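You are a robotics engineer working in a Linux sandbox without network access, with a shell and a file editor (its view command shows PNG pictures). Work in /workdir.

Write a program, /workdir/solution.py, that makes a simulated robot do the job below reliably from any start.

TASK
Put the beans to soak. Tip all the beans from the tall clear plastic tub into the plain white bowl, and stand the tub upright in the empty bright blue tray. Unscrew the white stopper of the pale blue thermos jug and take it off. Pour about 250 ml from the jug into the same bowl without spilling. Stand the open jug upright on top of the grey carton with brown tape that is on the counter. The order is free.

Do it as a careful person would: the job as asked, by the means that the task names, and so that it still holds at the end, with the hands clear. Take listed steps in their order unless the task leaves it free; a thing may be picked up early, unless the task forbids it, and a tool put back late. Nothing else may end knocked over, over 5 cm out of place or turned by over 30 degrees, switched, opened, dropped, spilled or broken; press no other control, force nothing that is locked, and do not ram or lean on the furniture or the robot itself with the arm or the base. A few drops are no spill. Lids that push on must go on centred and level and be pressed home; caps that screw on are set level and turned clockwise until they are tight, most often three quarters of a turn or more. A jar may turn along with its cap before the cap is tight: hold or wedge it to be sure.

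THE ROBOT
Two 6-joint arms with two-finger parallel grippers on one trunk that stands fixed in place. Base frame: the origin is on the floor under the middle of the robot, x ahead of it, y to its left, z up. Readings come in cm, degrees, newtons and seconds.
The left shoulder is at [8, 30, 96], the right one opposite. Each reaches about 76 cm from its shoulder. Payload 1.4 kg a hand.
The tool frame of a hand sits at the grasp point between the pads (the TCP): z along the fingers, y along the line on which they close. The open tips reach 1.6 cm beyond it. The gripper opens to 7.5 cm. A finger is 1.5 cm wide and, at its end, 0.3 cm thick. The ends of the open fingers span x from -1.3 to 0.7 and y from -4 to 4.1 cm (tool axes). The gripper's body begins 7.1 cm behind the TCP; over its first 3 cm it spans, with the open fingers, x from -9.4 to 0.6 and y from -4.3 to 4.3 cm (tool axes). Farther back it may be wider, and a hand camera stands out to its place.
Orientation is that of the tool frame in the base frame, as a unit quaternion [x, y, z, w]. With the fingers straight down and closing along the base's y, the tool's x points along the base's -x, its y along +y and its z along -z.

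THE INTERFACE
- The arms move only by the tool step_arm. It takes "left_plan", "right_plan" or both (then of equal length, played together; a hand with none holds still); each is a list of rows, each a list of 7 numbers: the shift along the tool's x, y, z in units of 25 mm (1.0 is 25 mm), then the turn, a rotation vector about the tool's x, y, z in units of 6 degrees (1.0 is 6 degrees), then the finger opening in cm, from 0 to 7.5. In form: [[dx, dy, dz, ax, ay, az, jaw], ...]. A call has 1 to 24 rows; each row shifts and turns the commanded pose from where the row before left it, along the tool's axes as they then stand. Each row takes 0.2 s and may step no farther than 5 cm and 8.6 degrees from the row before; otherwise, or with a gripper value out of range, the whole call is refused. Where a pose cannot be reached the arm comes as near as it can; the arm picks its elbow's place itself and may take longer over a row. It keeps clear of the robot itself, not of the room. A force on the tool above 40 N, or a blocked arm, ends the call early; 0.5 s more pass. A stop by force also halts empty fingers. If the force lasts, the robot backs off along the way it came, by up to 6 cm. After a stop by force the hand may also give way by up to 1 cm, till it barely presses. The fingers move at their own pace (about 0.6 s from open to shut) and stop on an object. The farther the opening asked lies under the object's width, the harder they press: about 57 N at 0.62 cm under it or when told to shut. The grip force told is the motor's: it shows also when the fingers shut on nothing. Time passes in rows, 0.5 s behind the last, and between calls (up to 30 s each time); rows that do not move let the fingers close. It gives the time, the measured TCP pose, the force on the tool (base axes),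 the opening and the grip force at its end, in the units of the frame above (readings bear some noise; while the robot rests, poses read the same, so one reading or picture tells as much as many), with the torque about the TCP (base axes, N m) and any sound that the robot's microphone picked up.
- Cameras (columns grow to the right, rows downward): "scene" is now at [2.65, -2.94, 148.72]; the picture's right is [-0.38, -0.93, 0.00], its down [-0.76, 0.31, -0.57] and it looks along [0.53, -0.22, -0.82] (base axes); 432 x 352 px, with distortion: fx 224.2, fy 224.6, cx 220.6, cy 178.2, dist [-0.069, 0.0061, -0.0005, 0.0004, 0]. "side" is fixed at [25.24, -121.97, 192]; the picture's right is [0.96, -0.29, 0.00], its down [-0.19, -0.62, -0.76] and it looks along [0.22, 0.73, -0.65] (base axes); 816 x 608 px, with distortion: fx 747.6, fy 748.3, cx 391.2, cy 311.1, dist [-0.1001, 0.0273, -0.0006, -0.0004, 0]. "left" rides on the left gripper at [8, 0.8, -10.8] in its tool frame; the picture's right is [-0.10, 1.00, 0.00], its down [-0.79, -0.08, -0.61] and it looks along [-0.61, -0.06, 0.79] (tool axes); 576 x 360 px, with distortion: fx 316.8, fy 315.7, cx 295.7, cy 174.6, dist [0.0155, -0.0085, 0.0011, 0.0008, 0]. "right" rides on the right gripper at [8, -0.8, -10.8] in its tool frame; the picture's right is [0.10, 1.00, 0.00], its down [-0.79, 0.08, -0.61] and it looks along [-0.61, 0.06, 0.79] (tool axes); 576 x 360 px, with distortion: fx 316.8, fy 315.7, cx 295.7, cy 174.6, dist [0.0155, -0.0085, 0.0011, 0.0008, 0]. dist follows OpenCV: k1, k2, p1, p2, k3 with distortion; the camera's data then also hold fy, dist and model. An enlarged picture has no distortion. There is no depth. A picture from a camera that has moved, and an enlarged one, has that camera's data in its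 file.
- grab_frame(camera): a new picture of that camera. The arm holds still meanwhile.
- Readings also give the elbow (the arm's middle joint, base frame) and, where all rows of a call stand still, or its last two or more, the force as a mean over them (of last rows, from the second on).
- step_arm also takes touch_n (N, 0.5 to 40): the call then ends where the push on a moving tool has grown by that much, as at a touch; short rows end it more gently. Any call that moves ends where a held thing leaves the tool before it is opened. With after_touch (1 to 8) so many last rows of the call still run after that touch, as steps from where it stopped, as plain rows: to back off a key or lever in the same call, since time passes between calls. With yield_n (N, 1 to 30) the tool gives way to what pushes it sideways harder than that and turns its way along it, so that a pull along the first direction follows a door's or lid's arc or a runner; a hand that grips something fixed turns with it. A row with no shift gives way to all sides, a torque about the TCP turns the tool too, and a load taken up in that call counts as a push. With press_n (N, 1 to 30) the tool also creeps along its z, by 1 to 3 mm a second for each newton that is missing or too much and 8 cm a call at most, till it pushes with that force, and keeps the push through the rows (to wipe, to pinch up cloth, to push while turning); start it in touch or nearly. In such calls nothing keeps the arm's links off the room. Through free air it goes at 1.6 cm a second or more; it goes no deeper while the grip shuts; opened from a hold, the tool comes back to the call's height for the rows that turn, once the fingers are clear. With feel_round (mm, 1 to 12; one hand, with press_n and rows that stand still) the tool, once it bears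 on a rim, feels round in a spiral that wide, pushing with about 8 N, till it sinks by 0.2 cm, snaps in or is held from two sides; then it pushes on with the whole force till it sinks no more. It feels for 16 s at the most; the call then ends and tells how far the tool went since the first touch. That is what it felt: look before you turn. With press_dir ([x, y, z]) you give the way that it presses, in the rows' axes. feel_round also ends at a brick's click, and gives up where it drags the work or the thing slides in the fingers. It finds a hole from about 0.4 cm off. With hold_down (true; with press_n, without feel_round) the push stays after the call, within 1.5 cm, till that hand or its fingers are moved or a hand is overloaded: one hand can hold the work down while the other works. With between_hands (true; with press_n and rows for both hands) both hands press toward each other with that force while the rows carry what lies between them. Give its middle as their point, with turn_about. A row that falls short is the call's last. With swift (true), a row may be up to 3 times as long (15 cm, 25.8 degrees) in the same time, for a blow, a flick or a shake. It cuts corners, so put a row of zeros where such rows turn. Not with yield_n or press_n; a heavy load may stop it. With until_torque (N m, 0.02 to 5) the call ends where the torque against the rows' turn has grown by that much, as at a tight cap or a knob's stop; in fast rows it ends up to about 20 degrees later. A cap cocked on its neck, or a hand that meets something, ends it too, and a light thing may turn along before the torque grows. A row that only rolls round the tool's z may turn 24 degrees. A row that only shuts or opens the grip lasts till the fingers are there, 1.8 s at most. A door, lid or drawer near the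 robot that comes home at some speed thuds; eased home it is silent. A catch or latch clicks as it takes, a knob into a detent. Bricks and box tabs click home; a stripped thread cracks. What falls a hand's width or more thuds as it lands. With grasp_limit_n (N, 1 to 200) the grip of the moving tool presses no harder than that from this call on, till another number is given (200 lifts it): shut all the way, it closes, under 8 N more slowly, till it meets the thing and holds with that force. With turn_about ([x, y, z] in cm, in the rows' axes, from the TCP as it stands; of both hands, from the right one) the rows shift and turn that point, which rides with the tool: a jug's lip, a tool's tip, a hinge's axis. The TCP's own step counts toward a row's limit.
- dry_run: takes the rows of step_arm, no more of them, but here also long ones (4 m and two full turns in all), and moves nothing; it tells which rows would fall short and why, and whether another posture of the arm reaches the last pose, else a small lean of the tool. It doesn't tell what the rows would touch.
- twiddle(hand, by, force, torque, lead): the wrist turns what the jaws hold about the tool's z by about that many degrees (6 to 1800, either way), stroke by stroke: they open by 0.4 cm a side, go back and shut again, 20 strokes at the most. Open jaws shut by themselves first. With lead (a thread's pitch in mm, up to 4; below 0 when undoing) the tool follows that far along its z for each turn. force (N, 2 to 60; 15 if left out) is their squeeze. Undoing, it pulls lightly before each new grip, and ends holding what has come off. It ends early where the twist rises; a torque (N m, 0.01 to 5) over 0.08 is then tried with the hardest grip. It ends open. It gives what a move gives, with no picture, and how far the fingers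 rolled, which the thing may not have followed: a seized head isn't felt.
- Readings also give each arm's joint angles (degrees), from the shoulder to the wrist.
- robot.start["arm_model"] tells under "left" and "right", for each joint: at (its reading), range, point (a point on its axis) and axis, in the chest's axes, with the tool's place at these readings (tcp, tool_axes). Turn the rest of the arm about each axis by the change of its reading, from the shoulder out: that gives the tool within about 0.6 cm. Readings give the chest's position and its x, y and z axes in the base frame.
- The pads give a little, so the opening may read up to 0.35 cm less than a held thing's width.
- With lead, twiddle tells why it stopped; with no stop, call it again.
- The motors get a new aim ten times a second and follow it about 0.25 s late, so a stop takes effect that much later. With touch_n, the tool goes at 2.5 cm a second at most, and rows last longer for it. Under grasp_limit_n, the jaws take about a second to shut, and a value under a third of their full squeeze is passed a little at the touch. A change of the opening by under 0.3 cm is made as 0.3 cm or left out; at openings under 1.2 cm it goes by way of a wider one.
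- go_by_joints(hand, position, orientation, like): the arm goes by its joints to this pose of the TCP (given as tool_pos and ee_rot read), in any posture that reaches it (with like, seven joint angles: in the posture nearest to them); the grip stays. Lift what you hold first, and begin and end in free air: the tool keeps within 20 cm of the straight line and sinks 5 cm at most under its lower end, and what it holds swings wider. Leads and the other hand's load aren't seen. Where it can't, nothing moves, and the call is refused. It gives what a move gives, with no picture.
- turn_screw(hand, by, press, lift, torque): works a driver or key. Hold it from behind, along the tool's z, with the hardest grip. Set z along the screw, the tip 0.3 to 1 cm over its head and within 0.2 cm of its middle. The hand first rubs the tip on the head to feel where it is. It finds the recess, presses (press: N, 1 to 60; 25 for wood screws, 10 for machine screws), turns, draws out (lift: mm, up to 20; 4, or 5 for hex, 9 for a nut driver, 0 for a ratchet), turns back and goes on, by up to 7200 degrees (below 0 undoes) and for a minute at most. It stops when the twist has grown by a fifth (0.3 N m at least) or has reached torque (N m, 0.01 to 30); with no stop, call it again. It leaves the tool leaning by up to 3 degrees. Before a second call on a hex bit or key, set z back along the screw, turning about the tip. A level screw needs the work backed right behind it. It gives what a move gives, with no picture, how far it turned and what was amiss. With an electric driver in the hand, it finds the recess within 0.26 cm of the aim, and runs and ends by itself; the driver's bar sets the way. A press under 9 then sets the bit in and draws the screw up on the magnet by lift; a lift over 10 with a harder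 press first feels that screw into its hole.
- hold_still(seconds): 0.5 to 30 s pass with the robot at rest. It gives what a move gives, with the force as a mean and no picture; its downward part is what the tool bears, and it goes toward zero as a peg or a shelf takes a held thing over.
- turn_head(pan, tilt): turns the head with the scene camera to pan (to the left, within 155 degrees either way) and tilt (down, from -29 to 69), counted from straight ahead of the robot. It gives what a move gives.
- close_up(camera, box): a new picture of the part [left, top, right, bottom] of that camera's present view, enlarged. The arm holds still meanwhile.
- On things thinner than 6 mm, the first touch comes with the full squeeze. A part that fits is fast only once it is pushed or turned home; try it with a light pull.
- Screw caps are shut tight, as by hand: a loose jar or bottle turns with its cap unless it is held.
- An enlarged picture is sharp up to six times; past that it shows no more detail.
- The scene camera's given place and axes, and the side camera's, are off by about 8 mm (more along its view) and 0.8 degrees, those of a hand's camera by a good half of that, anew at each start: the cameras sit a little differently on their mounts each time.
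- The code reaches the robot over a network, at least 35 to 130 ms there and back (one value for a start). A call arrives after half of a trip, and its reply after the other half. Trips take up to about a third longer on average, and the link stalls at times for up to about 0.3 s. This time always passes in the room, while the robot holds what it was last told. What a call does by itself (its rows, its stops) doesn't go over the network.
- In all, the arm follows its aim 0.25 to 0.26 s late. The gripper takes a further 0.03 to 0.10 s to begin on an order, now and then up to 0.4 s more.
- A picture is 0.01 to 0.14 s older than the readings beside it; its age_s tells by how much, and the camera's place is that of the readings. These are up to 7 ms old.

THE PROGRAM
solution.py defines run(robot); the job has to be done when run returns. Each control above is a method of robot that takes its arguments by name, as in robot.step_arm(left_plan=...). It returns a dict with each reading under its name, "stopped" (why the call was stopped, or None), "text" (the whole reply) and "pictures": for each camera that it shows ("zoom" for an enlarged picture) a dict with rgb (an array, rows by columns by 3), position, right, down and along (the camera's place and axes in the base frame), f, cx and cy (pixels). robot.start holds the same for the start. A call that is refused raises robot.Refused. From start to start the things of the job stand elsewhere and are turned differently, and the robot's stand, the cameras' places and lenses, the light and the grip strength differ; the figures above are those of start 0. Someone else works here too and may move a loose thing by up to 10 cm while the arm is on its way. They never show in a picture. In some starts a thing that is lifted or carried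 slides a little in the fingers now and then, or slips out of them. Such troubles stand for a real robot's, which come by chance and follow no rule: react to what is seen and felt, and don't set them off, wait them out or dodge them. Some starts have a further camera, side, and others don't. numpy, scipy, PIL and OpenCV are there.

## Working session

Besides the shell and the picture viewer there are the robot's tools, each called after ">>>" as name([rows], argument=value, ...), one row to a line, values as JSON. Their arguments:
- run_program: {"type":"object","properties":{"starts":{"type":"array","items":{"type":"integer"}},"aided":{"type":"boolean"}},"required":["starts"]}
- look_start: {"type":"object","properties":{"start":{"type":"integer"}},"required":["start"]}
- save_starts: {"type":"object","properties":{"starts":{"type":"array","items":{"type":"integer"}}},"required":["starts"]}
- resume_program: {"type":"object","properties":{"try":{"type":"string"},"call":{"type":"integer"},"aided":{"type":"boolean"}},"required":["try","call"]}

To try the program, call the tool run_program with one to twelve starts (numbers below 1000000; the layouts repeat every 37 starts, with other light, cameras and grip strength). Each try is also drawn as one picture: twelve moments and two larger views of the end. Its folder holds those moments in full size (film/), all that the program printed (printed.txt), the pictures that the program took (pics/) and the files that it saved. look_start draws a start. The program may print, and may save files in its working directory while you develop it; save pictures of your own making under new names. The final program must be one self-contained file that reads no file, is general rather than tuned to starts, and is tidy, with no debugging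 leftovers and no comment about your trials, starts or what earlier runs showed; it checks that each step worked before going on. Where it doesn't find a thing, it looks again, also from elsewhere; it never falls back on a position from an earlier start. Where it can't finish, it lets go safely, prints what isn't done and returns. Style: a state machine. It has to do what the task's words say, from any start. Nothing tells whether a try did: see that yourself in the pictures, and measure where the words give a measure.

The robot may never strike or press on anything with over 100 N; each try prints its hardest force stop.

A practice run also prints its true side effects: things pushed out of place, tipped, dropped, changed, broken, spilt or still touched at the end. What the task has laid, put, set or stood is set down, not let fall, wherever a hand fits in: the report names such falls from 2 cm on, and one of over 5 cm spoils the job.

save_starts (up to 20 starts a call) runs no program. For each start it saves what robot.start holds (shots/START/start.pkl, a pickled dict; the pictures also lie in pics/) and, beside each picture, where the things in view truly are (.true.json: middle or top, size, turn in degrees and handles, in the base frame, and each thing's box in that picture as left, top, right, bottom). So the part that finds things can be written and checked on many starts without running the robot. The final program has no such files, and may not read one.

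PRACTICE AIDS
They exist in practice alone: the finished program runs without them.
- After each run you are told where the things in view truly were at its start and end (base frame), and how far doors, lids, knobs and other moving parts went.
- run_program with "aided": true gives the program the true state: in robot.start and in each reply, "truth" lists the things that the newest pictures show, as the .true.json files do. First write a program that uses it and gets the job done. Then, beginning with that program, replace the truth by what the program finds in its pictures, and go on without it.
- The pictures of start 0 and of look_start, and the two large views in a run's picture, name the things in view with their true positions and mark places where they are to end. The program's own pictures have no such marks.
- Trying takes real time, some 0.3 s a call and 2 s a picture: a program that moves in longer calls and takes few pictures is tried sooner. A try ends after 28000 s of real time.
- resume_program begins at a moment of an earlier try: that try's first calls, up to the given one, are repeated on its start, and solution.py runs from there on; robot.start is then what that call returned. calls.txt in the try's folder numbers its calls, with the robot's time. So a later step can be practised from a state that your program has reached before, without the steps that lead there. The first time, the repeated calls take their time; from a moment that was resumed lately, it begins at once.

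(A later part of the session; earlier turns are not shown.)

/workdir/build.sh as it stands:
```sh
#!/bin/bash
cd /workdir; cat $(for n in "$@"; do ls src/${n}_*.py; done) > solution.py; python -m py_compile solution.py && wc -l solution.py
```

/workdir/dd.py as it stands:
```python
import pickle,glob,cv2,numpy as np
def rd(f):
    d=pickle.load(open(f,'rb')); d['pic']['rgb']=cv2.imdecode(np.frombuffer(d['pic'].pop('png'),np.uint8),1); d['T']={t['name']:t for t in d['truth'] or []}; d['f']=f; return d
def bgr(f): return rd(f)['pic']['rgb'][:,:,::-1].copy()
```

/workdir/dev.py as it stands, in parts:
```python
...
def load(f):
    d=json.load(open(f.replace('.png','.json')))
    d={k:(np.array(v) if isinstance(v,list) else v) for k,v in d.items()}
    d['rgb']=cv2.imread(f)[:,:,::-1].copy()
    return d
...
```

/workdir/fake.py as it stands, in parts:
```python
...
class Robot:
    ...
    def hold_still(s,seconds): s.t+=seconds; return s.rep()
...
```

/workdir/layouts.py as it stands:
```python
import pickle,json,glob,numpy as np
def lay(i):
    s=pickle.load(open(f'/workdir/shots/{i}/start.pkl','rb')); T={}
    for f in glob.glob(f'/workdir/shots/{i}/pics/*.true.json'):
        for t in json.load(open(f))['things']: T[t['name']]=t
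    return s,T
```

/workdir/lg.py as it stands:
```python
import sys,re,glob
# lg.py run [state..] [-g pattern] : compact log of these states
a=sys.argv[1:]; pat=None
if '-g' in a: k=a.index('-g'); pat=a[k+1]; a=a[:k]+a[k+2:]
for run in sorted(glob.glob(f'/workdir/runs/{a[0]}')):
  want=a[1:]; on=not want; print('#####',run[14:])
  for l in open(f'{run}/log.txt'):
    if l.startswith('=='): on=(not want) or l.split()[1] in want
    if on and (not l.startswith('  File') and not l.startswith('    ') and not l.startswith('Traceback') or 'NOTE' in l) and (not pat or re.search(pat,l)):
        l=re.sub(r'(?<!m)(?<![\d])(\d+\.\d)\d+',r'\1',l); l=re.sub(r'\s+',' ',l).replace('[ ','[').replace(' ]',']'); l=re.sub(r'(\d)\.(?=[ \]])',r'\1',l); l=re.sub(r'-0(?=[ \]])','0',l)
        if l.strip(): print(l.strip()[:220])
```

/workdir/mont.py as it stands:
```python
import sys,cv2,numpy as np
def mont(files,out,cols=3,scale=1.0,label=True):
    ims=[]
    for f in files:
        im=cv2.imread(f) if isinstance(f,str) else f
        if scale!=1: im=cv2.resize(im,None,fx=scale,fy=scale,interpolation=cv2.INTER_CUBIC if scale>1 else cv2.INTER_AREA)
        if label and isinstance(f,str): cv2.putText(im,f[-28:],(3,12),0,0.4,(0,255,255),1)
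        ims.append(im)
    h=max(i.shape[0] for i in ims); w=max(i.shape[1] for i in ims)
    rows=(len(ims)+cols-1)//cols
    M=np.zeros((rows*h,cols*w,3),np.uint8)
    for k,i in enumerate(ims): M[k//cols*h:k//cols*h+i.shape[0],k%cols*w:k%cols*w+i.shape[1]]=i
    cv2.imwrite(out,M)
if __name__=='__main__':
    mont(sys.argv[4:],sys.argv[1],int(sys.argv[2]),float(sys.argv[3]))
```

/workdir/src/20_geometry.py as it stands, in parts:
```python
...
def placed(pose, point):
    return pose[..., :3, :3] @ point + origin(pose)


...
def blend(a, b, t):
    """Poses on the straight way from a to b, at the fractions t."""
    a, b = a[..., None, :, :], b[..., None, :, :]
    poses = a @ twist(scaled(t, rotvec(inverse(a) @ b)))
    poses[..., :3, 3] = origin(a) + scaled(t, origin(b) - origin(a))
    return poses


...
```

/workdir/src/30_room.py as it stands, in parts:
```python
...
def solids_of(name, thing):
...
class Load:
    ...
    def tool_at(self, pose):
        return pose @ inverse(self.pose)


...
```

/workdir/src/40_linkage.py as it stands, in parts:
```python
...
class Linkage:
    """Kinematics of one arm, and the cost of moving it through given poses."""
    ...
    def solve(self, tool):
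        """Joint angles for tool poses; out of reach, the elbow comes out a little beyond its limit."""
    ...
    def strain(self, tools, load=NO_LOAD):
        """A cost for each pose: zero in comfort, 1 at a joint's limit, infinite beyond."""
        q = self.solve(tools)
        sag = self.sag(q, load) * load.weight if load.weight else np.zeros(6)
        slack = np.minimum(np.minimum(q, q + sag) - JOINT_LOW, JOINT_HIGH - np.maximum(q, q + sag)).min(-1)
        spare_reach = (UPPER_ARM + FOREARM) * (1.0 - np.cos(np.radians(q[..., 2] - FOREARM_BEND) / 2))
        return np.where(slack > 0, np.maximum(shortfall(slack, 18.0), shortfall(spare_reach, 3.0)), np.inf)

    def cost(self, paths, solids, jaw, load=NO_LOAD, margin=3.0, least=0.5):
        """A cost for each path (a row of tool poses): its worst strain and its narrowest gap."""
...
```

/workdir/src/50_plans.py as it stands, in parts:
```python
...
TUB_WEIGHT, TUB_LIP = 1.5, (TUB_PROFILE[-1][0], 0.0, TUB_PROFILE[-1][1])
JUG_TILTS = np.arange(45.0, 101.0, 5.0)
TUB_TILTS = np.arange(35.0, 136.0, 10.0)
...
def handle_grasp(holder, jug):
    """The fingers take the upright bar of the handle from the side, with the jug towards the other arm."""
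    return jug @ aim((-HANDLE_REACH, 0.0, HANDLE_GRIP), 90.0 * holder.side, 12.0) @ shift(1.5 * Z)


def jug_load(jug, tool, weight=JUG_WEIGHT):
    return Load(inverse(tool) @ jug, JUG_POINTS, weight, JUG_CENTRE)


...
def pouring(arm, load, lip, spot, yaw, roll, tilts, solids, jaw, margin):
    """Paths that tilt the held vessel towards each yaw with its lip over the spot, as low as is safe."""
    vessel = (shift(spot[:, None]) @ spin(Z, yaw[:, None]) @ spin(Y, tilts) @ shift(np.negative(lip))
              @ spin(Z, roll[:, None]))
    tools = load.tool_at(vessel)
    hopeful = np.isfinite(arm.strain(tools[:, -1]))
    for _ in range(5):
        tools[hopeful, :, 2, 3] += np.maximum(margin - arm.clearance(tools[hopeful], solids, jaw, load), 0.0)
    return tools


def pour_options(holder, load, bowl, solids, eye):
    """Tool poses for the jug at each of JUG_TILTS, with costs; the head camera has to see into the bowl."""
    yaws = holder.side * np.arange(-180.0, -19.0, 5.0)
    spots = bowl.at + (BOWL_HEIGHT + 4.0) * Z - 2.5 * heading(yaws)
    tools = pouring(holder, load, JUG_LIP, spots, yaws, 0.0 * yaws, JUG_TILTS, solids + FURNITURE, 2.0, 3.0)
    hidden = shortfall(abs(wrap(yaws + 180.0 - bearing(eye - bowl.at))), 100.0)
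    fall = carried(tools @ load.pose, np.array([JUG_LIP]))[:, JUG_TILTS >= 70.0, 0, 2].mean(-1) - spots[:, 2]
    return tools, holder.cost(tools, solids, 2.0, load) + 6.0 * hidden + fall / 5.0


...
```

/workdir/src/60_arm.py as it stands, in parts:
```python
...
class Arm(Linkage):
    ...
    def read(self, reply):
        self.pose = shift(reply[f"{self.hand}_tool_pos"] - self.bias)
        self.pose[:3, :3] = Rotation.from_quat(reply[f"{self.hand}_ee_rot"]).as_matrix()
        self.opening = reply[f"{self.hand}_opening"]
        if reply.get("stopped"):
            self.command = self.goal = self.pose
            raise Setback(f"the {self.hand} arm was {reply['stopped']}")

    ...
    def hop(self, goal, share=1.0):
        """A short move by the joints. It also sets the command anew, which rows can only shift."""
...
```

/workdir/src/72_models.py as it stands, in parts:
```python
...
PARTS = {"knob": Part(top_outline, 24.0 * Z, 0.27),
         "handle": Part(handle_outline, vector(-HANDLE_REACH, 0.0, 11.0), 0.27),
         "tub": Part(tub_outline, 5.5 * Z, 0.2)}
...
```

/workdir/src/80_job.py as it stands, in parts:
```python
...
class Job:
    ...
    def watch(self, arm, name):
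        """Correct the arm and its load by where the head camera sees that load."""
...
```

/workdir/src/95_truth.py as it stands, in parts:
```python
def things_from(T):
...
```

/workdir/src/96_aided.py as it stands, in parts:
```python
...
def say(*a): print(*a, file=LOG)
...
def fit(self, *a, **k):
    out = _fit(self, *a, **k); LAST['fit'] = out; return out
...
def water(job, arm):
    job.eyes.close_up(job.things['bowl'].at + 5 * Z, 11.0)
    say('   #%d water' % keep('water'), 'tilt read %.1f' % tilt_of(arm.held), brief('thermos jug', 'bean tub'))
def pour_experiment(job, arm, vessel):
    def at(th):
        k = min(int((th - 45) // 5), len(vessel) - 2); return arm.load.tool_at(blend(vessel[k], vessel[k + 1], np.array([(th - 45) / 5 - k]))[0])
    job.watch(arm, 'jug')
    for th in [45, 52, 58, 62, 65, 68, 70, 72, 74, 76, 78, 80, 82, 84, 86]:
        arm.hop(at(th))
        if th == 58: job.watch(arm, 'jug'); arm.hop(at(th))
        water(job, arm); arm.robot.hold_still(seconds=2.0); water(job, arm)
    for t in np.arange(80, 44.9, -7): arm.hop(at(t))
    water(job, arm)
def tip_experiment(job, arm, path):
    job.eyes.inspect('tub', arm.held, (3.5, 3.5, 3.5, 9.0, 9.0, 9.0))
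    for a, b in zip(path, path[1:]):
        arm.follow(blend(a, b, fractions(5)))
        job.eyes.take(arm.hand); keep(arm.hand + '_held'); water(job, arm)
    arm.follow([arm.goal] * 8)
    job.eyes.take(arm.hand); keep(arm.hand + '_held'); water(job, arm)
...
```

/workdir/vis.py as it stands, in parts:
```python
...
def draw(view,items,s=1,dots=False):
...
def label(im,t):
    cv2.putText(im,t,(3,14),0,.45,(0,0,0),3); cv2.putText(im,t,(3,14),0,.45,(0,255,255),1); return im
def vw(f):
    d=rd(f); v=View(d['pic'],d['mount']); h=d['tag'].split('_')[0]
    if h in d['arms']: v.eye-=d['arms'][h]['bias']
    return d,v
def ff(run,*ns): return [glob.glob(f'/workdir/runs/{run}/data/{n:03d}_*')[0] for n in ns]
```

```bash
cd /workdir && python lg.py 018_start4 pour_water -g 'inspect|water|lift' | sed 's/tub \[[^]]*\] y[-0-9]* t[0-9]*//' | awk 'NR<7 || NR%2==0' | cut -c1-140; python - <<'E'
from vis import *
ims=[]
fs=sorted(glob.glob('runs/018_start4/data/*water*'))
for f in fs[5:31:2]+[fs[30]]:
    d,v=vw(f); ims.append(label(draw(v,[],.75),f[-13:-4]+' t%s'%d['T'].get('thermos jug',{}).get('tilt')))
print(v.size)
mont(ims,'/tmp/m.png',5)
E
```

```text
##### 018_start4
== pour_water 144
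#41 inspect bowl m0.96 [45.9 -19.8 85] y155 t1.0 guess [-0.6 -0.3 0] t0.0 true [45.3 -18.4 85] y-118 t0
#42 inspect bowl m0.20 [44.3 -29.3 84.9] y143 t0.2 guess [-0.7 -0.8 -0.1] t0.0 true [45.3 -18.4 85] y-118 t0
#43 inspect bowl m0.25 [57.6 -11.8 85.1] y165 t1.4 guess [5.1 1.7 0.1] t0.0 true [45.3 -18.4 85] y-118 t0
[155 192] l lift at [49.1 20.8 97.2] err [-0.2 0.1 -0.6] [0 2 1] W 14.7 op 1.4
#45 inspect jug m0.71 [58.7 -3.1 93.6] y-125 t41.9 guess [-0.2 -1.5 -0.9] t44.7 true [52.9 -8.6 92.3] y-124 t43
#47 water tilt read 45.0  jug [55.0, -5.4, 103.9] y56 t46
#49 water tilt read 52.1  jug [55.5, -4.7, 103.3] y57 t53
#51 water tilt read 58.0  jug [54.6, -4.5, 102.9] y63 t60
#53 water tilt read 62.0  jug [54.5, -4.4, 103.0] y65 t64
#55 water tilt read 65.3  jug [54.5, -4.5, 103.2] y66 t68
#57 water tilt read 68.3  jug [54.5, -4.6, 103.4] y68 t71
#59 water tilt read 70.5  jug [54.4, -4.7, 103.6] y71 t73
#61 water tilt read 72.5  jug [54.3, -4.7, 103.7] y72 t75
#63 water tilt read 74.7  jug [54.2, -4.7, 103.9] y74 t77
#65 water tilt read 76.8  jug [54.0, -4.8, 104.1] y77 t79
#67 water tilt read 79.0  jug [53.9, -4.9, 104.3] y82 t81
#69 water tilt read 80.9  jug [53.9, -5.0, 104.8] y91 t83
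#71 water tilt read 83.1  jug [53.7, -5.2, 105.0] y101 t85
#73 water tilt read 85.1  jug [53.5, -5.3, 105.2] y116 t87
#75 water tilt read 87.6  jug [53.4, -5.4, 105.7] y146 t90
#77 water tilt read 44.7  jug [53.9, -5.1, 103.0] y61 t47
[432 349]
```

View /tmp/m.png

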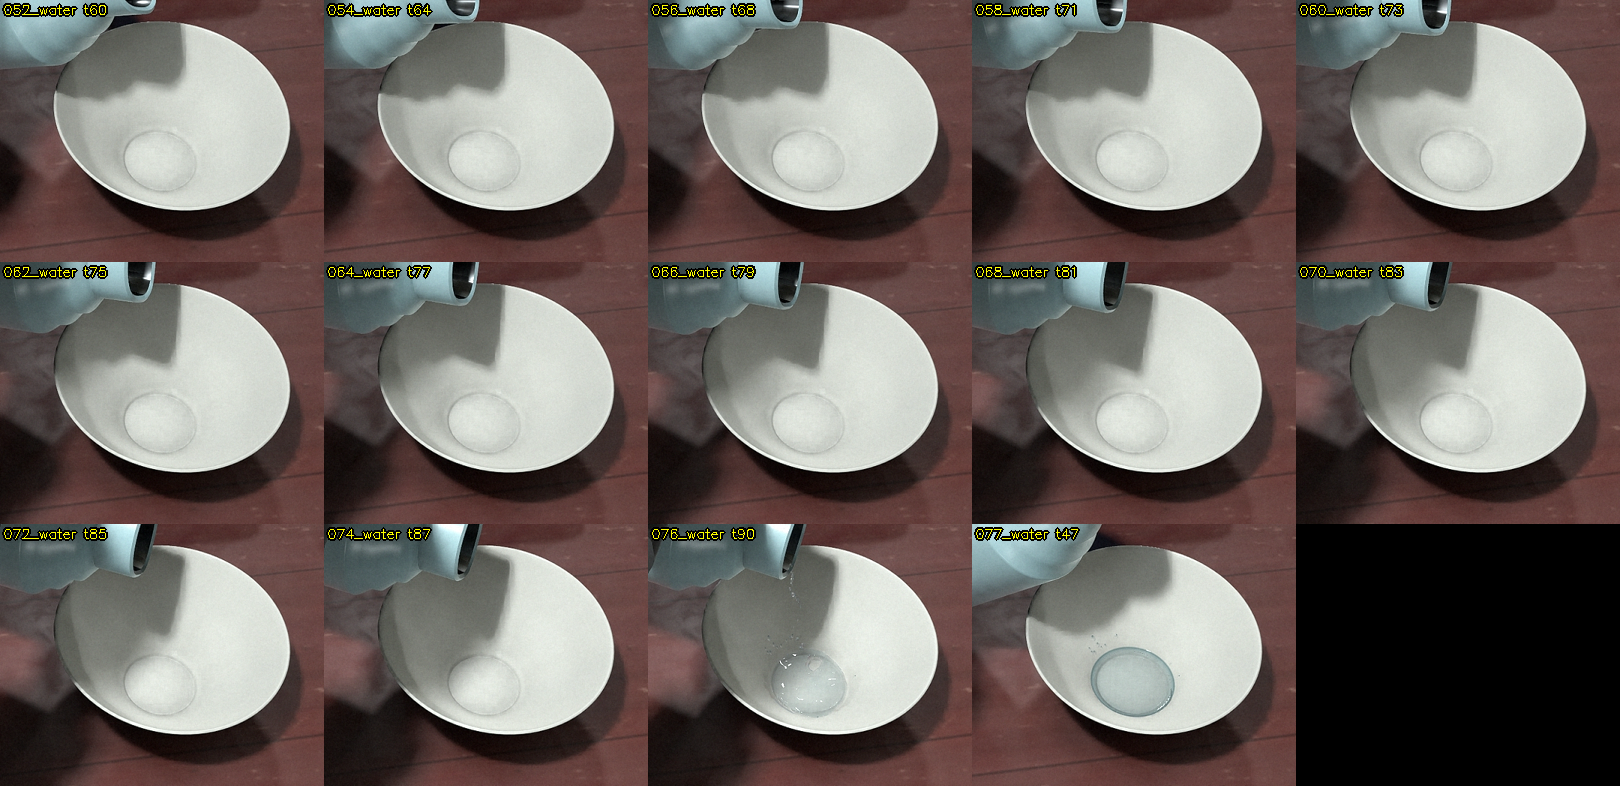

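```bash
cd /workdir && python - <<'E'
from vis import *
ims=[]
fs=sorted(glob.glob('runs/018_start1/data/*water*'))
for f in fs[19:31:2]+[fs[30]]:
    d,v=vw(f); ims.append(label(draw(v,[],.55),f[-13:-4]+' t%s'%d['T'].get('thermos jug',{}).get('tilt')))
mont(ims,'/tmp/m.png',7)
s,T=lay(0); print([j['range'] for j in s['arm_model']['left']['joints']] if 'joints' in s['arm_model']['left'] else s['arm_model']['left'])
L,R=Linkage('left'),Linkage('right')
np.set_printoptions(precision=0)
import vis
vis.JUG_TILTS=np.arange(50.,131.,5.)
for i in (0,1,2,4,6,9,14,19,20,36):
    s,T=lay(i); th=things_from(T); A=R if i in(0,8,32,34) else L
    S=[x for n,t in th.items() if n!='jug' for x in solids_of(n,t)]
    ld=jug_load(np.eye(4),handle_grasp(A,np.eye(4)),12.)
    tools,c=pour_options(A,ld,th['bowl'],S,np.array([2.6,0,149]))
    ok=np.isfinite(A.strain(tools,ld)); yaws=A.side*np.arange(-180.0, -19.0, 5.0)
    print(i,' '.join(f'{y:.0f}:{vis.JUG_TILTS[np.argmin(np.append(o,False))-1]:.0f}' for y,o in list(zip(yaws,ok))[::2] if o[0]))
E
```

```text
{'at': [-0.35, 26.4, 0.0, 92.98, 60.86, 90.47, -0.33], 'range': [[-148.0, 173.0], [-88.0, 118.0], [0.0, 0.0], [2.0, 175.0], [-88.0, 88.0], [2.0, 178.0], [-118.0, 118.0]], 'point': [[6.0, 30.0, -4.09], [8.0, 30.01, 0.0], [8.0, 30.01, 0.0], [19.74, 30.08, 23.65], [44.03, 30.23, 16.86], [47.95, 30.26, 9.44], [43.98, 30.26, 5.93]], 'axis': [[0.0, 0.0, -1.0], [-0.0061, 1.0, 0.0], [0.0, 0.0, 0.0], [-0.0061, 1.0, 0.0], [-0.0061, 1.0, 0.0], [1.0, 0.0061, -0.0042], [0.0042, -0.0081, 1.0]], 'slides': [False, False, False, False, False, False, False], 'tcp': [39.53, 30.36, -7.15], 'tool_axes': [[-1.0, -0.0003, 0.0042], [-0.0003, 1.0, 0.0081], [-0.0042, 0.0081, -1.0]]}
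0 140:120 130:115 120:115 110:110 100:110 90:110 80:110 70:110 60:105 50:105 40:100 30:95
1 -140:110 -130:110 -120:105 -110:105 -100:105 -90:100 -80:95
2 -150:110 -140:110 -130:110 -120:105 -110:105 -100:105 -90:100 -80:50
4 -160:110 -150:110 -140:110 -130:110 -120:105 -110:105 -100:105 -90:100 -80:95
6 -180:115 -170:115 -160:110 -150:110 -140:110 -130:110 -120:105 -110:105 -100:105 -90:100 -80:95
9 -150:110 -140:110 -130:110 -120:110 -110:105 -100:105 -90:105 -80:100 -70:60
14 -180:115 -170:115 -160:110 -150:110 -140:110 -130:110 -120:110 -110:105 -100:105 -90:105 -80:100 -70:50
19 -140:110 -130:110 -120:110 -110:105 -100:105 -90:105 -80:100 -70:95
20 -170:115 -160:115 -150:110 -140:110 -130:110 -120:110 -110:110 -100:105 -90:105 -80:105 -70:100
36 -130:100 -120:100 -110:100 -100:95 -90:90 -80:85
```

View /tmp/m.png

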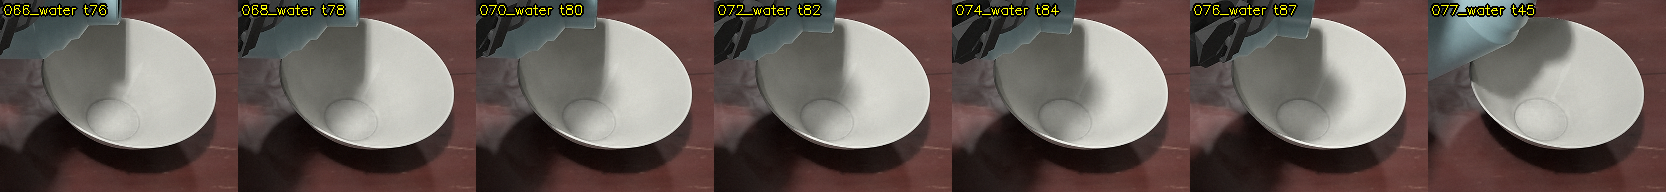

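```bash
cd /workdir && python lg.py 018_start2 hold_jug | cut -c1-150; python lg.py 018_start4 place_jug take_tub tip_beans place_tub -g '==|inspect (jug|tub)|sight|land|set_jaw|travel|NOTE|standing' | sed 's/stopper.*//' | cut -c1-150;  python lg.py 018_start1 take_tub -g 'standing'
python - <<'E'
p='src/50_plans.py'; s=open(p).read()
s=s.replace('JUG_TILTS = np.arange(45.0, 101.0, 5.0)','JUG_TILTS = np.arange(60.0, 121.0, 5.0)')
s=s.replace('hopeful = np.isfinite(arm.strain(tools[:, -1]))','hopeful = np.isfinite(arm.strain(tools[:, len(tilts) // 2]))')
s=s.replace('''    return tools, holder.cost(tools, solids, 2.0, load) + 6.0 * hidden + fall / 5.0''','''    short = np.isinf(holder.strain(tools, load)).sum(-1)
    return tools, holder.cost(tools[:, JUG_TILTS <= 95.0], solids, 2.0, load) + 6.0 * hidden + fall / 5.0 + 0.5 * short''')
open(p,'w').write(s)
p='src/96_aided.py'; s=open(p).read()
a=s.index('def pour_experiment'); b=s.index('def tip_experiment')
s=s[:a]+'''def pour_experiment(job, arm, vessel):
    def at(th):
        k = min(int((th - 60) // 5), len(vessel) - 2); return arm.load.tool_at(blend(vessel[k], vessel[k + 1], np.array([(th - 60) / 5 - k]))[0])
    job.watch(arm, 'jug')
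    for th in [60, 68, 76, 82, 85, 88, 91, 94, 97, 100, 103, 106, 109, 112, 115]:
        arm.hop(at(th))
        if th == 76: job.watch(arm, 'jug'); arm.hop(at(th))
        if th > 80:
            water(job, arm); arm.robot.hold_still(seconds=3.0); water(job, arm); arm.robot.hold_still(seconds=5.0); water(job, arm)
            say('    q', arm.solve(arm.pose), arm.solve(arm.command))
    for t in np.arange(109, 59.9, -7): arm.hop(at(t))
    water(job, arm)
'''+s[b:]
open(p,'w').write(s)
E
./build.sh 10 20 30 40 50 60 70 72 74 80 95 96 && python fake.py 1
```

```text
##### 018_start2
== hold_jug 24
[25 27] l travel at [56.9 8.5 97.2] err [0 0.1 0.7] [0 -1 0] W 0.0 op 5.0
[26 28] l settle at [56.9 8.3 96.2] err [0 -0.1 -0.3] [0 0 0] W 0.0 op 5.0
#21 sight handle m0.38 off [4.9 -5.1 0.4] rot [-2 -4 7] bias [0 0 0] jug [45.9, 3.4, 97.1] y20 t0 stopper [43.1, 2.4, 109.3] y20 t0
[28 30] l glide at [57.7 5.4 94] err [0.8 1 -1] [0 1 1] W 0.0 op 4.9
[30 32] l settle at [56.8 4.1 94.9] err [-0.1 -0.3 -0.1] [0 0 0] W 0.0 op 4.9
#22 sight handle m0.40 off [-0.8 0.4 2.4] rot [0 1 -4] bias [-5.2 -4.9 0.4] jug [44.2, 0.8, 97.1] y7 t0 stopper [41.2, 0.5, 109.3] y7 t0
[32 34] l glide at [56.5 -0.4 94.8] err [-0.4 0.2 -0.1] [1 0 0] W 0.0 op 4.9
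[33 35] l settle at [56.7 -0.7 95.1] err [-0.2 -0.1 0.1] [0 0 0] W 0.0 op 5.0
#23 sight handle m0.27 off [1.8 0.3 -0.8] rot [-1 2 -4] bias [-4.8 -4.1 2.8] jug [44.2, -2.8, 97.1] y-16 t0 stopper [41.3, -2.0, 109.3] y-16 t0
<run_path>.Setback: the left hand does not see what it reaches for
##### 018_start4
== place_jug 239
[252 277] l travel at [73.2 23.3 109.8] err [0.1 -0.1 1] [0 -2 0] W 14.7 op 1.4
#78 inspect jug m0.67 [72.2 13.4 99.6] y-86 t2.4 guess [-0.9 1.8 0] t0.7 true [71.4 14.4 99.6] y-80 t4
#79 inspect jug m0.71 [71.5 11.8 96.6] y-81 t4.6 guess [-1.6 0.1 0.1] t0.9 true [72.2 13.3 96.4] y-77 t3
[275 296] l land at [73.1 23.7 103.2] err [0 0 0] [0 0 0] W 0.0 op 1.4
[276 298] l set_jaw at [73.2 23.8 103.2] err [0 0.1 0] [0 0 0] W 0.0 op 4.9
[278 304] l travel at [14.9 61.9 111.8] err [-0.1 -0.1 -0.2] [0 0 0] W 0.0 op 4.9
#80 inspect jug m0.72 [72.8 11.6 94.4] y-81 t0.8 guess [-0.2 -0.1 0.4] t0.0 true [72.7 13.1 93.9] y-80 t0
== take_tub 279
#82 inspect tub m0.96 [35.5 -49.5 85.1] y119 t0.2 guess [-0.5 0 0.1] t0.0 true [35.2 -48.1 85] y-16 t0
#83 inspect tub m0.40 [38.6 -53.6 81.4] y124 t1.2 guess [-3.4 3.4 -3.6] t0.0 true [35.2 -48.1 85] y-16 t0
standing tub [35.5 -49.6 85] 119
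standing bowl [45.7 -19.7 85] 155
standing tray [79.8 -20.6 85] 0
[291 311] r travel at [33.7 -40.7 93.7] err [0.1 0 0.2] [0 0 0] W 0.0 op 7.5
#92 sight tub m0.46 off [-0.6 -1.5 -0.5] rot [-2 1 2] bias [1.1 -0.1 0.8] tub [35.2, -48.1, 90.5] y-16 t0 
#93 sight tub m0.52 off [-0.8 0.4 -0.2] rot [-3 1 1] bias [-0.4 0.2 0.2] tub [35.2, -48.1, 90.5] y-16 t0 
#94 sight tub m0.56 off [0 -0.1 0] rot [-2 1 -2] bias [-0.2 1 0] tub [35.2, -48.3, 90.5] y-19 t0 
[298 318] r set_jaw at [35.7 -49.5 92.2] err [0.2 0 0.2] [0 -1 0] W 0.0 op 7.2
== tip_beans 300
[302 327] r travel at [43.8 -13.2 103.2] err [-0.3 -0.1 0.3] [0 0 0] W 1.5 op 7.2
#95 inspect tub m0.42 [43.9 -9.4 94.9] y-34 t37.3 guess [1.2 0 -2] t34.7 true [43.1 -10.9 85] y15 t34
== place_tub 338
[340 361] r travel at [75.3 -26 102.6] err [-0.2 -0.1 0] [0 0 0] W 0.3 op 7.2
#118 inspect tub m0.45 [74 -25.4 98.4] y-2 t17.6 guess [-3.4 0.7 2.7] t16.1 true [75 -24.9 85] y63 t16
[347 368] r land at [77.9 -25.7 92.6] err [0 0 0] [0 0 0] W 0.0 op 7.2
[348 369] r set_jaw at [77.9 -25.7 92.6] err [0 0.1 0] [0 0 0] W 0.0 op 7.5
[351 377] r travel at [15.2 -62.2 112.2] err [0.2 -0.2 0.2] [0 0 0] W 0.0 op 7.5
#119 inspect tub m0.86 [79.1 -26.9 84.8] y-2 t1.3 guess [1 -0.8 -0.7] t0.0 true [77.3 -24.8 85] y61 t0
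##### 018_start1
standing tub [51.2 -47.6 85] 136
standing bowl [50.3 -24.7 85] 156
standing tray [88.4 -24.8 85] 98
1489 solution.py
302.89999999999804 248
```

```bash
cd /workdir && python - <<'E'
from vis import *
d,v=vw(ff('018_start2',21)[0]); P=PARTS['handle']
F,m=v.fit(P.outline,d['guess'],(2,2,2,7,7,6),P.middle); print(m,placed(F,P.middle)-placed(d['guess'],P.middle))
mont([draw(v,[(d['seen'],handle_outline,(0,0,255)),(F,handle_outline,(0,255,0))])],'/tmp/m.png',1)
E
```

```text
0.22785140010956492 [ 1.31 -1.07  0.73]
```

>>> run_program(starts=[1,4,5], aided=true)

```text
start 1: the program ran to its end; ended at 380 s after 315 calls; force stops 0; side effects: none; picture: runs/019_start1/film.png
truly, at the start (base frame, cm): bean tub middle [50.7, -47.7, 90.5], turned -157.0 degrees; noodle bowl middle [50.1, -25.0, 89.2], turned -78.0 degrees; blue tray top [87.9, -25.4, 85.3], turned -83.0 degrees; thermos jug middle [43.3, 8.4, 97.1], turned 52.0 degrees; spare straw carton middle [73.7, 8.6, 89.5], turned -97.0 degrees; tool drawer middle [50.6, -53.8, 70.4], slid to 0.0 (shut 0.0, open 33.0); thermos stopper middle [41.5, 6.0, 109.3], turned 52.0 degrees; bag drawer middle [50.7, 54.0, 70.5], slid to 0.0 (shut 0.0, open 33.0); sponge middle [62.0, 53.0, 86.6]; kettle switch middle [61.6, -60.2, 88.8], turned to 0.0 degrees (shut 0.0, open 14.0); stock drawer middle [50.6, 2.7, 70.4], slid to 0.0 (shut 0.0, open 33.0); large preserved egg middle [48.8, 70.4, 92.5], turned -95.0 degrees; small preserved egg middle [53.7, 71.7, 87.2], turned 90.0 degrees; kettle middle [71.5, -61.3, 96.4], turned -110.0 degrees; kettle base middle [72.6, -58.3, 86.1], turned -110.0 degrees
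truly, at the end (base frame, cm): bean tub middle [50.7, -47.7, 90.5], turned -157.0 degrees; noodle bowl middle [50.1, -25.0, 89.2], turned -78.0 degrees; blue tray top [87.9, -25.4, 85.3], turned -83.0 degrees; thermos jug middle [73.8, 12.4, 106.1], turned 96.0 degrees; spare straw carton middle [73.7, 8.6, 89.5], turned -97.0 degrees; large preserved egg middle [48.8, 70.4, 92.5], turned -95.0 degrees; thermos stopper middle [46.0, -69.6, 87.3], turned 94.0 degrees; wiping cloth middle [38.1, 81.6, 86.5], its own corners [[35.0, 78.1, 85.3], [29.4, 86.3, 86.4], [40.9, 93.8, 86.6], [39.4, 74.0, 87.4]], 48% lying open; large preserved egg middle [49.3, 75.8, 92.5], turned 85.0 degrees; large preserved egg middle [49.7, 81.2, 92.5], turned -96.0 degrees; large egg box lid middle [52.6, 80.9, 94.8], turned to -0.0 degrees (shut 0.0, open 170.0)
truly, parts that move: tool drawer slides from 0 (shut) to 330 (open) mm: 0 at the start, 0 to 0 on the way, 0 at the end; bag drawer slides from 0 (shut) to 330 (open) mm: 0 at the start, 0 to 0 on the way, 0 at the end; kettle switch turns from 0 (shut) to 14 (open) degrees: 0 at the start, 0 to 0 on the way, 0 at the end; stock drawer slides from 0 (shut) to 330 (open) mm: 0 at the start, 0 to 0 on the way, 0 at the end; large egg box lid turns from 0 (shut) to 170 (open) degrees: -0 at the start, -0 to -0 on the way, -0 at the end; kettle lid turns from 0 (shut) to 82 (open) degrees: -0 at the start, -0 to -0 on the way, -0 at the end; spray bottle trigger turns from 0 (shut) to 20 (open) degrees: -0 at the start, -0 to -0 on the way, -0 at the end
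  File "solution.py", line 584, in plan_tub_grasp
    return options[cheapest(totals, "found no grasp on the tub")]
                   ~~~~~~~~^^^^^^^^^^^^^^^^^^^^^^^^^^^^^^^^^^^^^
  File "solution.py", line 384, in cheapest
    raise Setback(complaint)
<run_path>.Setback: found no grasp on the tub

start 4: the program ran to its end; ended at 448 s after 367 calls; force stops 0; side effects: none; picture: runs/019_start4/film.png
truly, at the start (base frame, cm): bean tub middle [35.2, -48.1, 90.5], turned -16.0 degrees; noodle bowl middle [45.3, -18.4, 89.2], turned -118.0 degrees; blue tray top [79.0, -19.0, 85.3], turned 0.0 degrees; thermos jug middle [42.0, 15.7, 97.1], turned 53.0 degrees; spare straw carton middle [72.4, 13.1, 89.5], turned 110.0 degrees; thermos stopper middle [40.2, 13.3, 109.3], turned 53.0 degrees; stock drawer middle [50.6, 12.7, 70.4], slid to 0.0 (shut 0.0, open 33.0); kettle switch middle [61.6, -50.2, 88.8], turned to 0.0 degrees (shut 0.0, open 14.0); tool drawer middle [50.6, -43.8, 70.4], slid to 0.0 (shut 0.0, open 33.0); sponge middle [62.0, 63.0, 86.6]
truly, at the end (base frame, cm): bean tub middle [77.4, -25.0, 90.8], turned 59.0 degrees; noodle bowl middle [45.3, -18.4, 89.2], turned -118.0 degrees; blue tray top [79.0, -19.0, 85.3], turned 0.0 degrees; thermos jug middle [72.1, 16.3, 106.1], turned 91.0 degrees; spare straw carton middle [72.4, 13.1, 89.5], turned 109.0 degrees; thermos stopper middle [47.2, -70.0, 87.3], turned 161.0 degrees; large preserved egg middle [48.8, 80.4, 92.5], turned -95.0 degrees
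truly, parts that move: stock drawer slides from 0 (shut) to 330 (open) mm: 0 at the start, 0 to 0 on the way, 0 at the end; kettle switch turns from 0 (shut) to 14 (open) degrees: 0 at the start, 0 to 0 on the way, 0 at the end; tool drawer slides from 0 (shut) to 330 (open) mm: 0 at the start, 0 to 0 on the way, 0 at the end; kettle lid turns from 0 (shut) to 82 (open) degrees: -0 at the start, -0 to -0 on the way, -0 at the end

start 5: the program ran to its end; ended at 111 s after 98 calls; force stops 0; side effects: thermos/cap is still touched; thermos is still touched; picture: runs/019_start5/film.png
truly, at the start (base frame, cm): bean tub middle [37.6, -44.5, 90.5], turned 175.0 degrees; noodle bowl middle [50.4, -12.8, 89.2], turned -80.0 degrees; blue tray top [79.0, -19.0, 85.3], turned 0.0 degrees; thermos jug middle [45.0, 18.7, 97.1], turned 104.0 degrees; spare straw carton middle [67.8, 24.0, 89.5], turned -96.0 degrees; thermos stopper middle [45.7, 15.8, 109.3], turned 104.0 degrees; stock drawer middle [50.6, 12.7, 70.4], slid to 0.0 (shut 0.0, open 33.0); kettle switch middle [61.6, -50.2, 88.8], turned to 0.0 degrees (shut 0.0, open 14.0); tool drawer middle [50.6, -43.8, 70.4], slid to 0.0 (shut 0.0, open 33.0); bag drawer middle [50.7, 64.0, 70.5], slid to 0.0 (shut 0.0, open 33.0)
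truly, at the end (base frame, cm): bean tub middle [37.6, -44.5, 90.5], turned 175.0 degrees; noodle bowl middle [50.4, -12.8, 89.2], turned -80.0 degrees; blue tray top [79.0, -19.0, 85.3], turned 0.0 degrees; thermos jug middle [46.5, 18.5, 97.7], turned 111.0 degrees; spare straw carton middle [67.8, 24.0, 89.5], turned -96.0 degrees; thermos stopper middle [48.9, 16.2, 110.1], turned 7.0 degrees; stock drawer middle [50.6, 12.7, 70.4], slid to 0.0 (shut 0.0, open 33.0); sponge middle [62.0, 63.0, 86.6]
truly, parts that move: stock drawer slides from 0 (shut) to 330 (open) mm: 0 at the start, 0 to 0 on the way, 0 at the end; kettle switch turns from 0 (shut) to 14 (open) degrees: 0 at the start, 0 to 0 on the way, 0 at the end; tool drawer slides from 0 (shut) to 330 (open) mm: 0 at the start, 0 to 0 on the way, 0 at the end; bag drawer slides from 0 (shut) to 330 (open) mm: 0 at the start, 0 to 0 on the way, 0 at the end
~~~^^
  File "solution.py", line 1269, in unscrew
    self.check_grip(arm, "knob")
    ~~~~~~~~~~~~~~~^^^^^^^^^^^^^
  File "solution.py", line 1202, in check_grip
    raise Setback(f"the {arm.hand} hand has no good grip on the {part}")
<run_path>.Setback: the right hand has no good grip on the knob
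```

View /tmp/m.png

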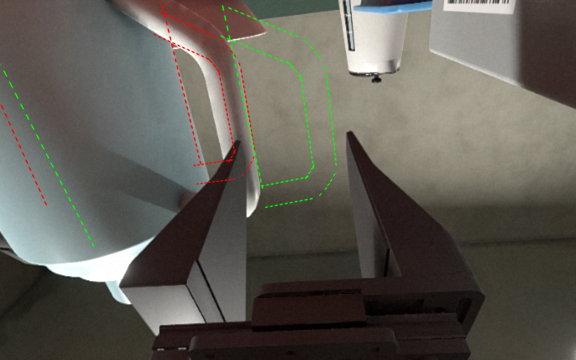

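```bash
cd /workdir; python lg.py 019_start5 hold_jug unscrew -g '==|sight|follow.*op [23]|glide.*op [23]|relax|NOTE' | sed 's/bias.*jug/jug/' | tail -22 | cut -c1-150; python lg.py 017_start2 hold_jug -g sight | cut -c1-100; grep -h '    q' runs/019_start[14]/log.txt | awk 'NR%12>7 || NR%12==0'
```

```text
#26 sight knob m0.51 off [-0.1 0.6 -0.2] rot [4 -5 -2] jug [45.0, 18.6, 97.1] y104 t0 stopper [45.7, 15.7, 109.3] y104 t0
#27 sight knob m0.50 off [0 0 0.2] rot [5 -6 -2] jug [45.0, 18.6, 97.1] y104 t0 stopper [45.7, 15.7, 109.3] y104 t0
[53 54] r relax at [46.3 16.3 110.3] err [0 0 -0.1] [0 0 0] W 0.0 op 3.5
[54 56] r follow at [47 16.7 110] err [0.9 0.1 -2.8] [-3 -1 -2] W 0.0 op 3.5
[56 57] r relax at [46.8 16.7 109.9] err [0 0 0] [0 0 0] W 0.0 op 3.5
#28 sight knob m0.49 off [-0.2 -0.5 -0.2] rot [6 -5 7] jug [45.1, 18.5, 97.1] y104 t0 stopper [45.9, 15.6, 109.4] y143 t0
#29 sight knob m0.48 off [0.3 -0.1 0] rot [8 -5 1] jug [45.1, 18.5, 97.1] y104 t0 stopper [45.9, 15.6, 109.4] y143 t0
[66 69] r relax at [45.9 16 111.4] err [0 0 0] [-1 0 0] W 0.0 op 3.1
[67 72] r follow at [47.5 16.9 111.6] err [0.7 0.6 -2.3] [-2 -3 -1] W 0.0 op 3.1
[69 74] r relax at [47.5 17 111.5] err [0 0 0] [0 -1 0] W 0.0 op 3.0
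#30 sight knob m0.49 off [-0.1 0 0.2] rot [8 -7 4] jug [45.2, 18.5, 97.1] y105 t0 stopper [46.0, 15.6, 109.5] y-136 t0
#31 sight knob m0.47 off [0 -0.1 -0.2] rot [8 -7 4] jug [45.2, 18.5, 97.1] y105 t0 stopper [46.0, 15.6, 109.5] y-136 t0
[79 86] r relax at [46 16.1 111.5] err [-0.1 0 0.1] [-1 0 0] W 0.0 op 3.1
[80 89] r follow at [48.1 17.2 113.4] err [0.7 0.2 -0.6] [-1 -4 -1] W 0.0 op 3.0
[81 91] r glide at [48.2 17.2 111.9] err [1 0.3 -3.3] [-3 -1 0] W 0.0 op 3.0
[83 92] r relax at [48.2 17.3 111.9] err [-0.1 0.1 0.1] [0 -2 1] W 0.0 op 2.8
#32 sight knob m0.49 off [0.2 0 0.3] rot [8 -8 3] jug [45.4, 18.4, 97.2] y106 t1 stopper [46.3, 15.5, 109.6] y-65 t1
#33 sight knob m0.45 off [0.2 0 -0.2] rot [9 -8 1] jug [45.4, 18.4, 97.2] y106 t1 stopper [46.3, 15.5, 109.6] y-65 t1
#34 sight knob m0.47 off [-0.1 0.1 -0.1] rot [8 -8 2] jug [45.4, 18.4, 97.2] y106 t1 stopper [46.3, 15.6, 109.6] y-65 t1
[96 106] r relax at [46.1 15.9 111.5] err [-0.1 0 0.1] [-1 0 1] W 0.0 op 3.1
[97 110] r follow at [48.2 17.2 114.5] err [-0.3 -0.2 0.5] [1 -5 -1] W 0.0 op 3.0
[98 111] r glide at [48.9 17.7 109.8] err [0.6 0.5 -5.3] [-6 2 1] W 0.0 op 3.0
##### 017_start2
#21 sight handle m0.55 off [-0.9 -1.4 -0.4] rot [0 -2 3] bias [0 0 0] jug [45.9, 3.4, 97.1] y20 t0 s
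#22 sight handle m0.60 off [-0.1 -0.1 0.2] rot [0 -1 3] bias [-1.6 0.3 -0.4] jug [45.9, 3.4, 97.1] y
#23 sight handle m0.47 off [0 -0.3 0.3] rot [0 -4 3] bias [-1.8 0.4 -0.2] jug [45.9, 3.4, 97.1] y20 
    q [ 51.5  57.7  24.7  24.5 127.8 -97.9] [  51.8   55.1   19.8   19.5  130.4 -101. ]
    q [  52.6   59.    19.8   25.9  130.3 -100.8] [  52.7   55.4   19.8   19.4  132.2 -104.2]
    q [  53.5   58.2   21.5   24.4  131.9 -104.2] [  53.7   55.7   19.8   19.2  134.  -107.4]
    q [  54.4   58.5   23.1   23.   133.4 -107. ] [  54.7   56.    19.8   18.8  135.7 -110.7]
    q [  55.4   59.    20.6   23.4  135.2 -110.4] [  55.6   56.4   19.8   18.2  137.3 -114. ]
    q [  49.5   31.2   70.6   -7.2  121.1 -103.7] [  49.7   29.2   67.4  -16.3  122.  -107.1]
    q [  50.7   31.8   69.4   -8.4  123.2 -107. ] [  50.9   29.9   66.5  -16.4  123.6 -110.5]
    q [  51.8   32.5   68.6   -9.4  124.6 -110.7] [  52.    30.6   65.6  -16.6  125.2 -114. ]
    q [  53.1   33.3   67.2  -10.1  126.4 -113.9] [  53.2   31.5   64.7  -17.   126.6 -117.5]
    q [  54.1   34.    66.4   -9.9  127.5 -114. ] [  54.3   32.3   63.8  -17.6  128.  -118. ]
```

```bash
cd /workdir && for r in runs/019* runs/018*; do echo $r $(stat -c %y $r/data/001* | cut -c12-19) $(stat -c %y $r/log.txt | cut -c12-19) $(stat -c %y $r/pics/$(ls $r/pics | head -1) | cut -c12-19) $(stat -c %y $r/film.png | cut -c12-19) $(ls $r/data | wc -l); done; python lg.py '01[78]_start2' survey -g 'jug'; python - <<'E'
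from vis import *
ims=[]
for run in ('019_start4','019_start1'):
  fs=sorted(glob.glob(f'runs/{run}/data/*water*'))
  for f in fs[8:36:3]+[fs[34],fs[36]]:
    d,v=vw(f); ims.append(label(draw(v,[],.66),f[-13:-4]+' t%s'%d['T'].get('thermos jug',{}).get('tilt')))
mont(ims,'/tmp/m.png',6)
E
```

```text
runs/019_start1 22:43:53 23:14:34 00:00:00 00:00:00 99
runs/019_start4 22:43:51 23:20:46 00:00:00 00:00:00 125
runs/019_start5 22:43:50 22:47:19 00:00:00 00:00:00 34
runs/018_start1 22:20:16 22:33:21 00:00:00 00:00:00 92
runs/018_start2 22:20:12 22:21:18 00:00:00 00:00:00 23
runs/018_start4 22:20:14 22:39:25 00:00:00 00:00:00 119
##### 017_start2
#2 inspect jug m0.72 [44.8 1.9 86.2] y-159 t2.5 guess [-0.2 0.4 1.2] t0.0 true [43.1 2.4 85] y-160 t0
#3 inspect jug m0.50 [46.2 2.5 84.9] y-160 t2.7 guess [-9.3 1 -0.1] t0.0 true [43.1 2.4 85] y-160 t0
standing jug [45 0.9 85] -159
##### 018_start2
#2 inspect jug m0.75 [44.7 1.9 86.2] y180 t2.4 guess [-0.3 0.4 1.2] t0.0 true [43.1 2.4 85] y-160 t0
#3 inspect jug m0.56 [44.8 2 84.8] y169 t1.4 guess [-10.7 0.5 -0.2] t0.0 true [43.1 2.4 85] y-160 t0
standing jug [45.2 0.8 85] -180
```

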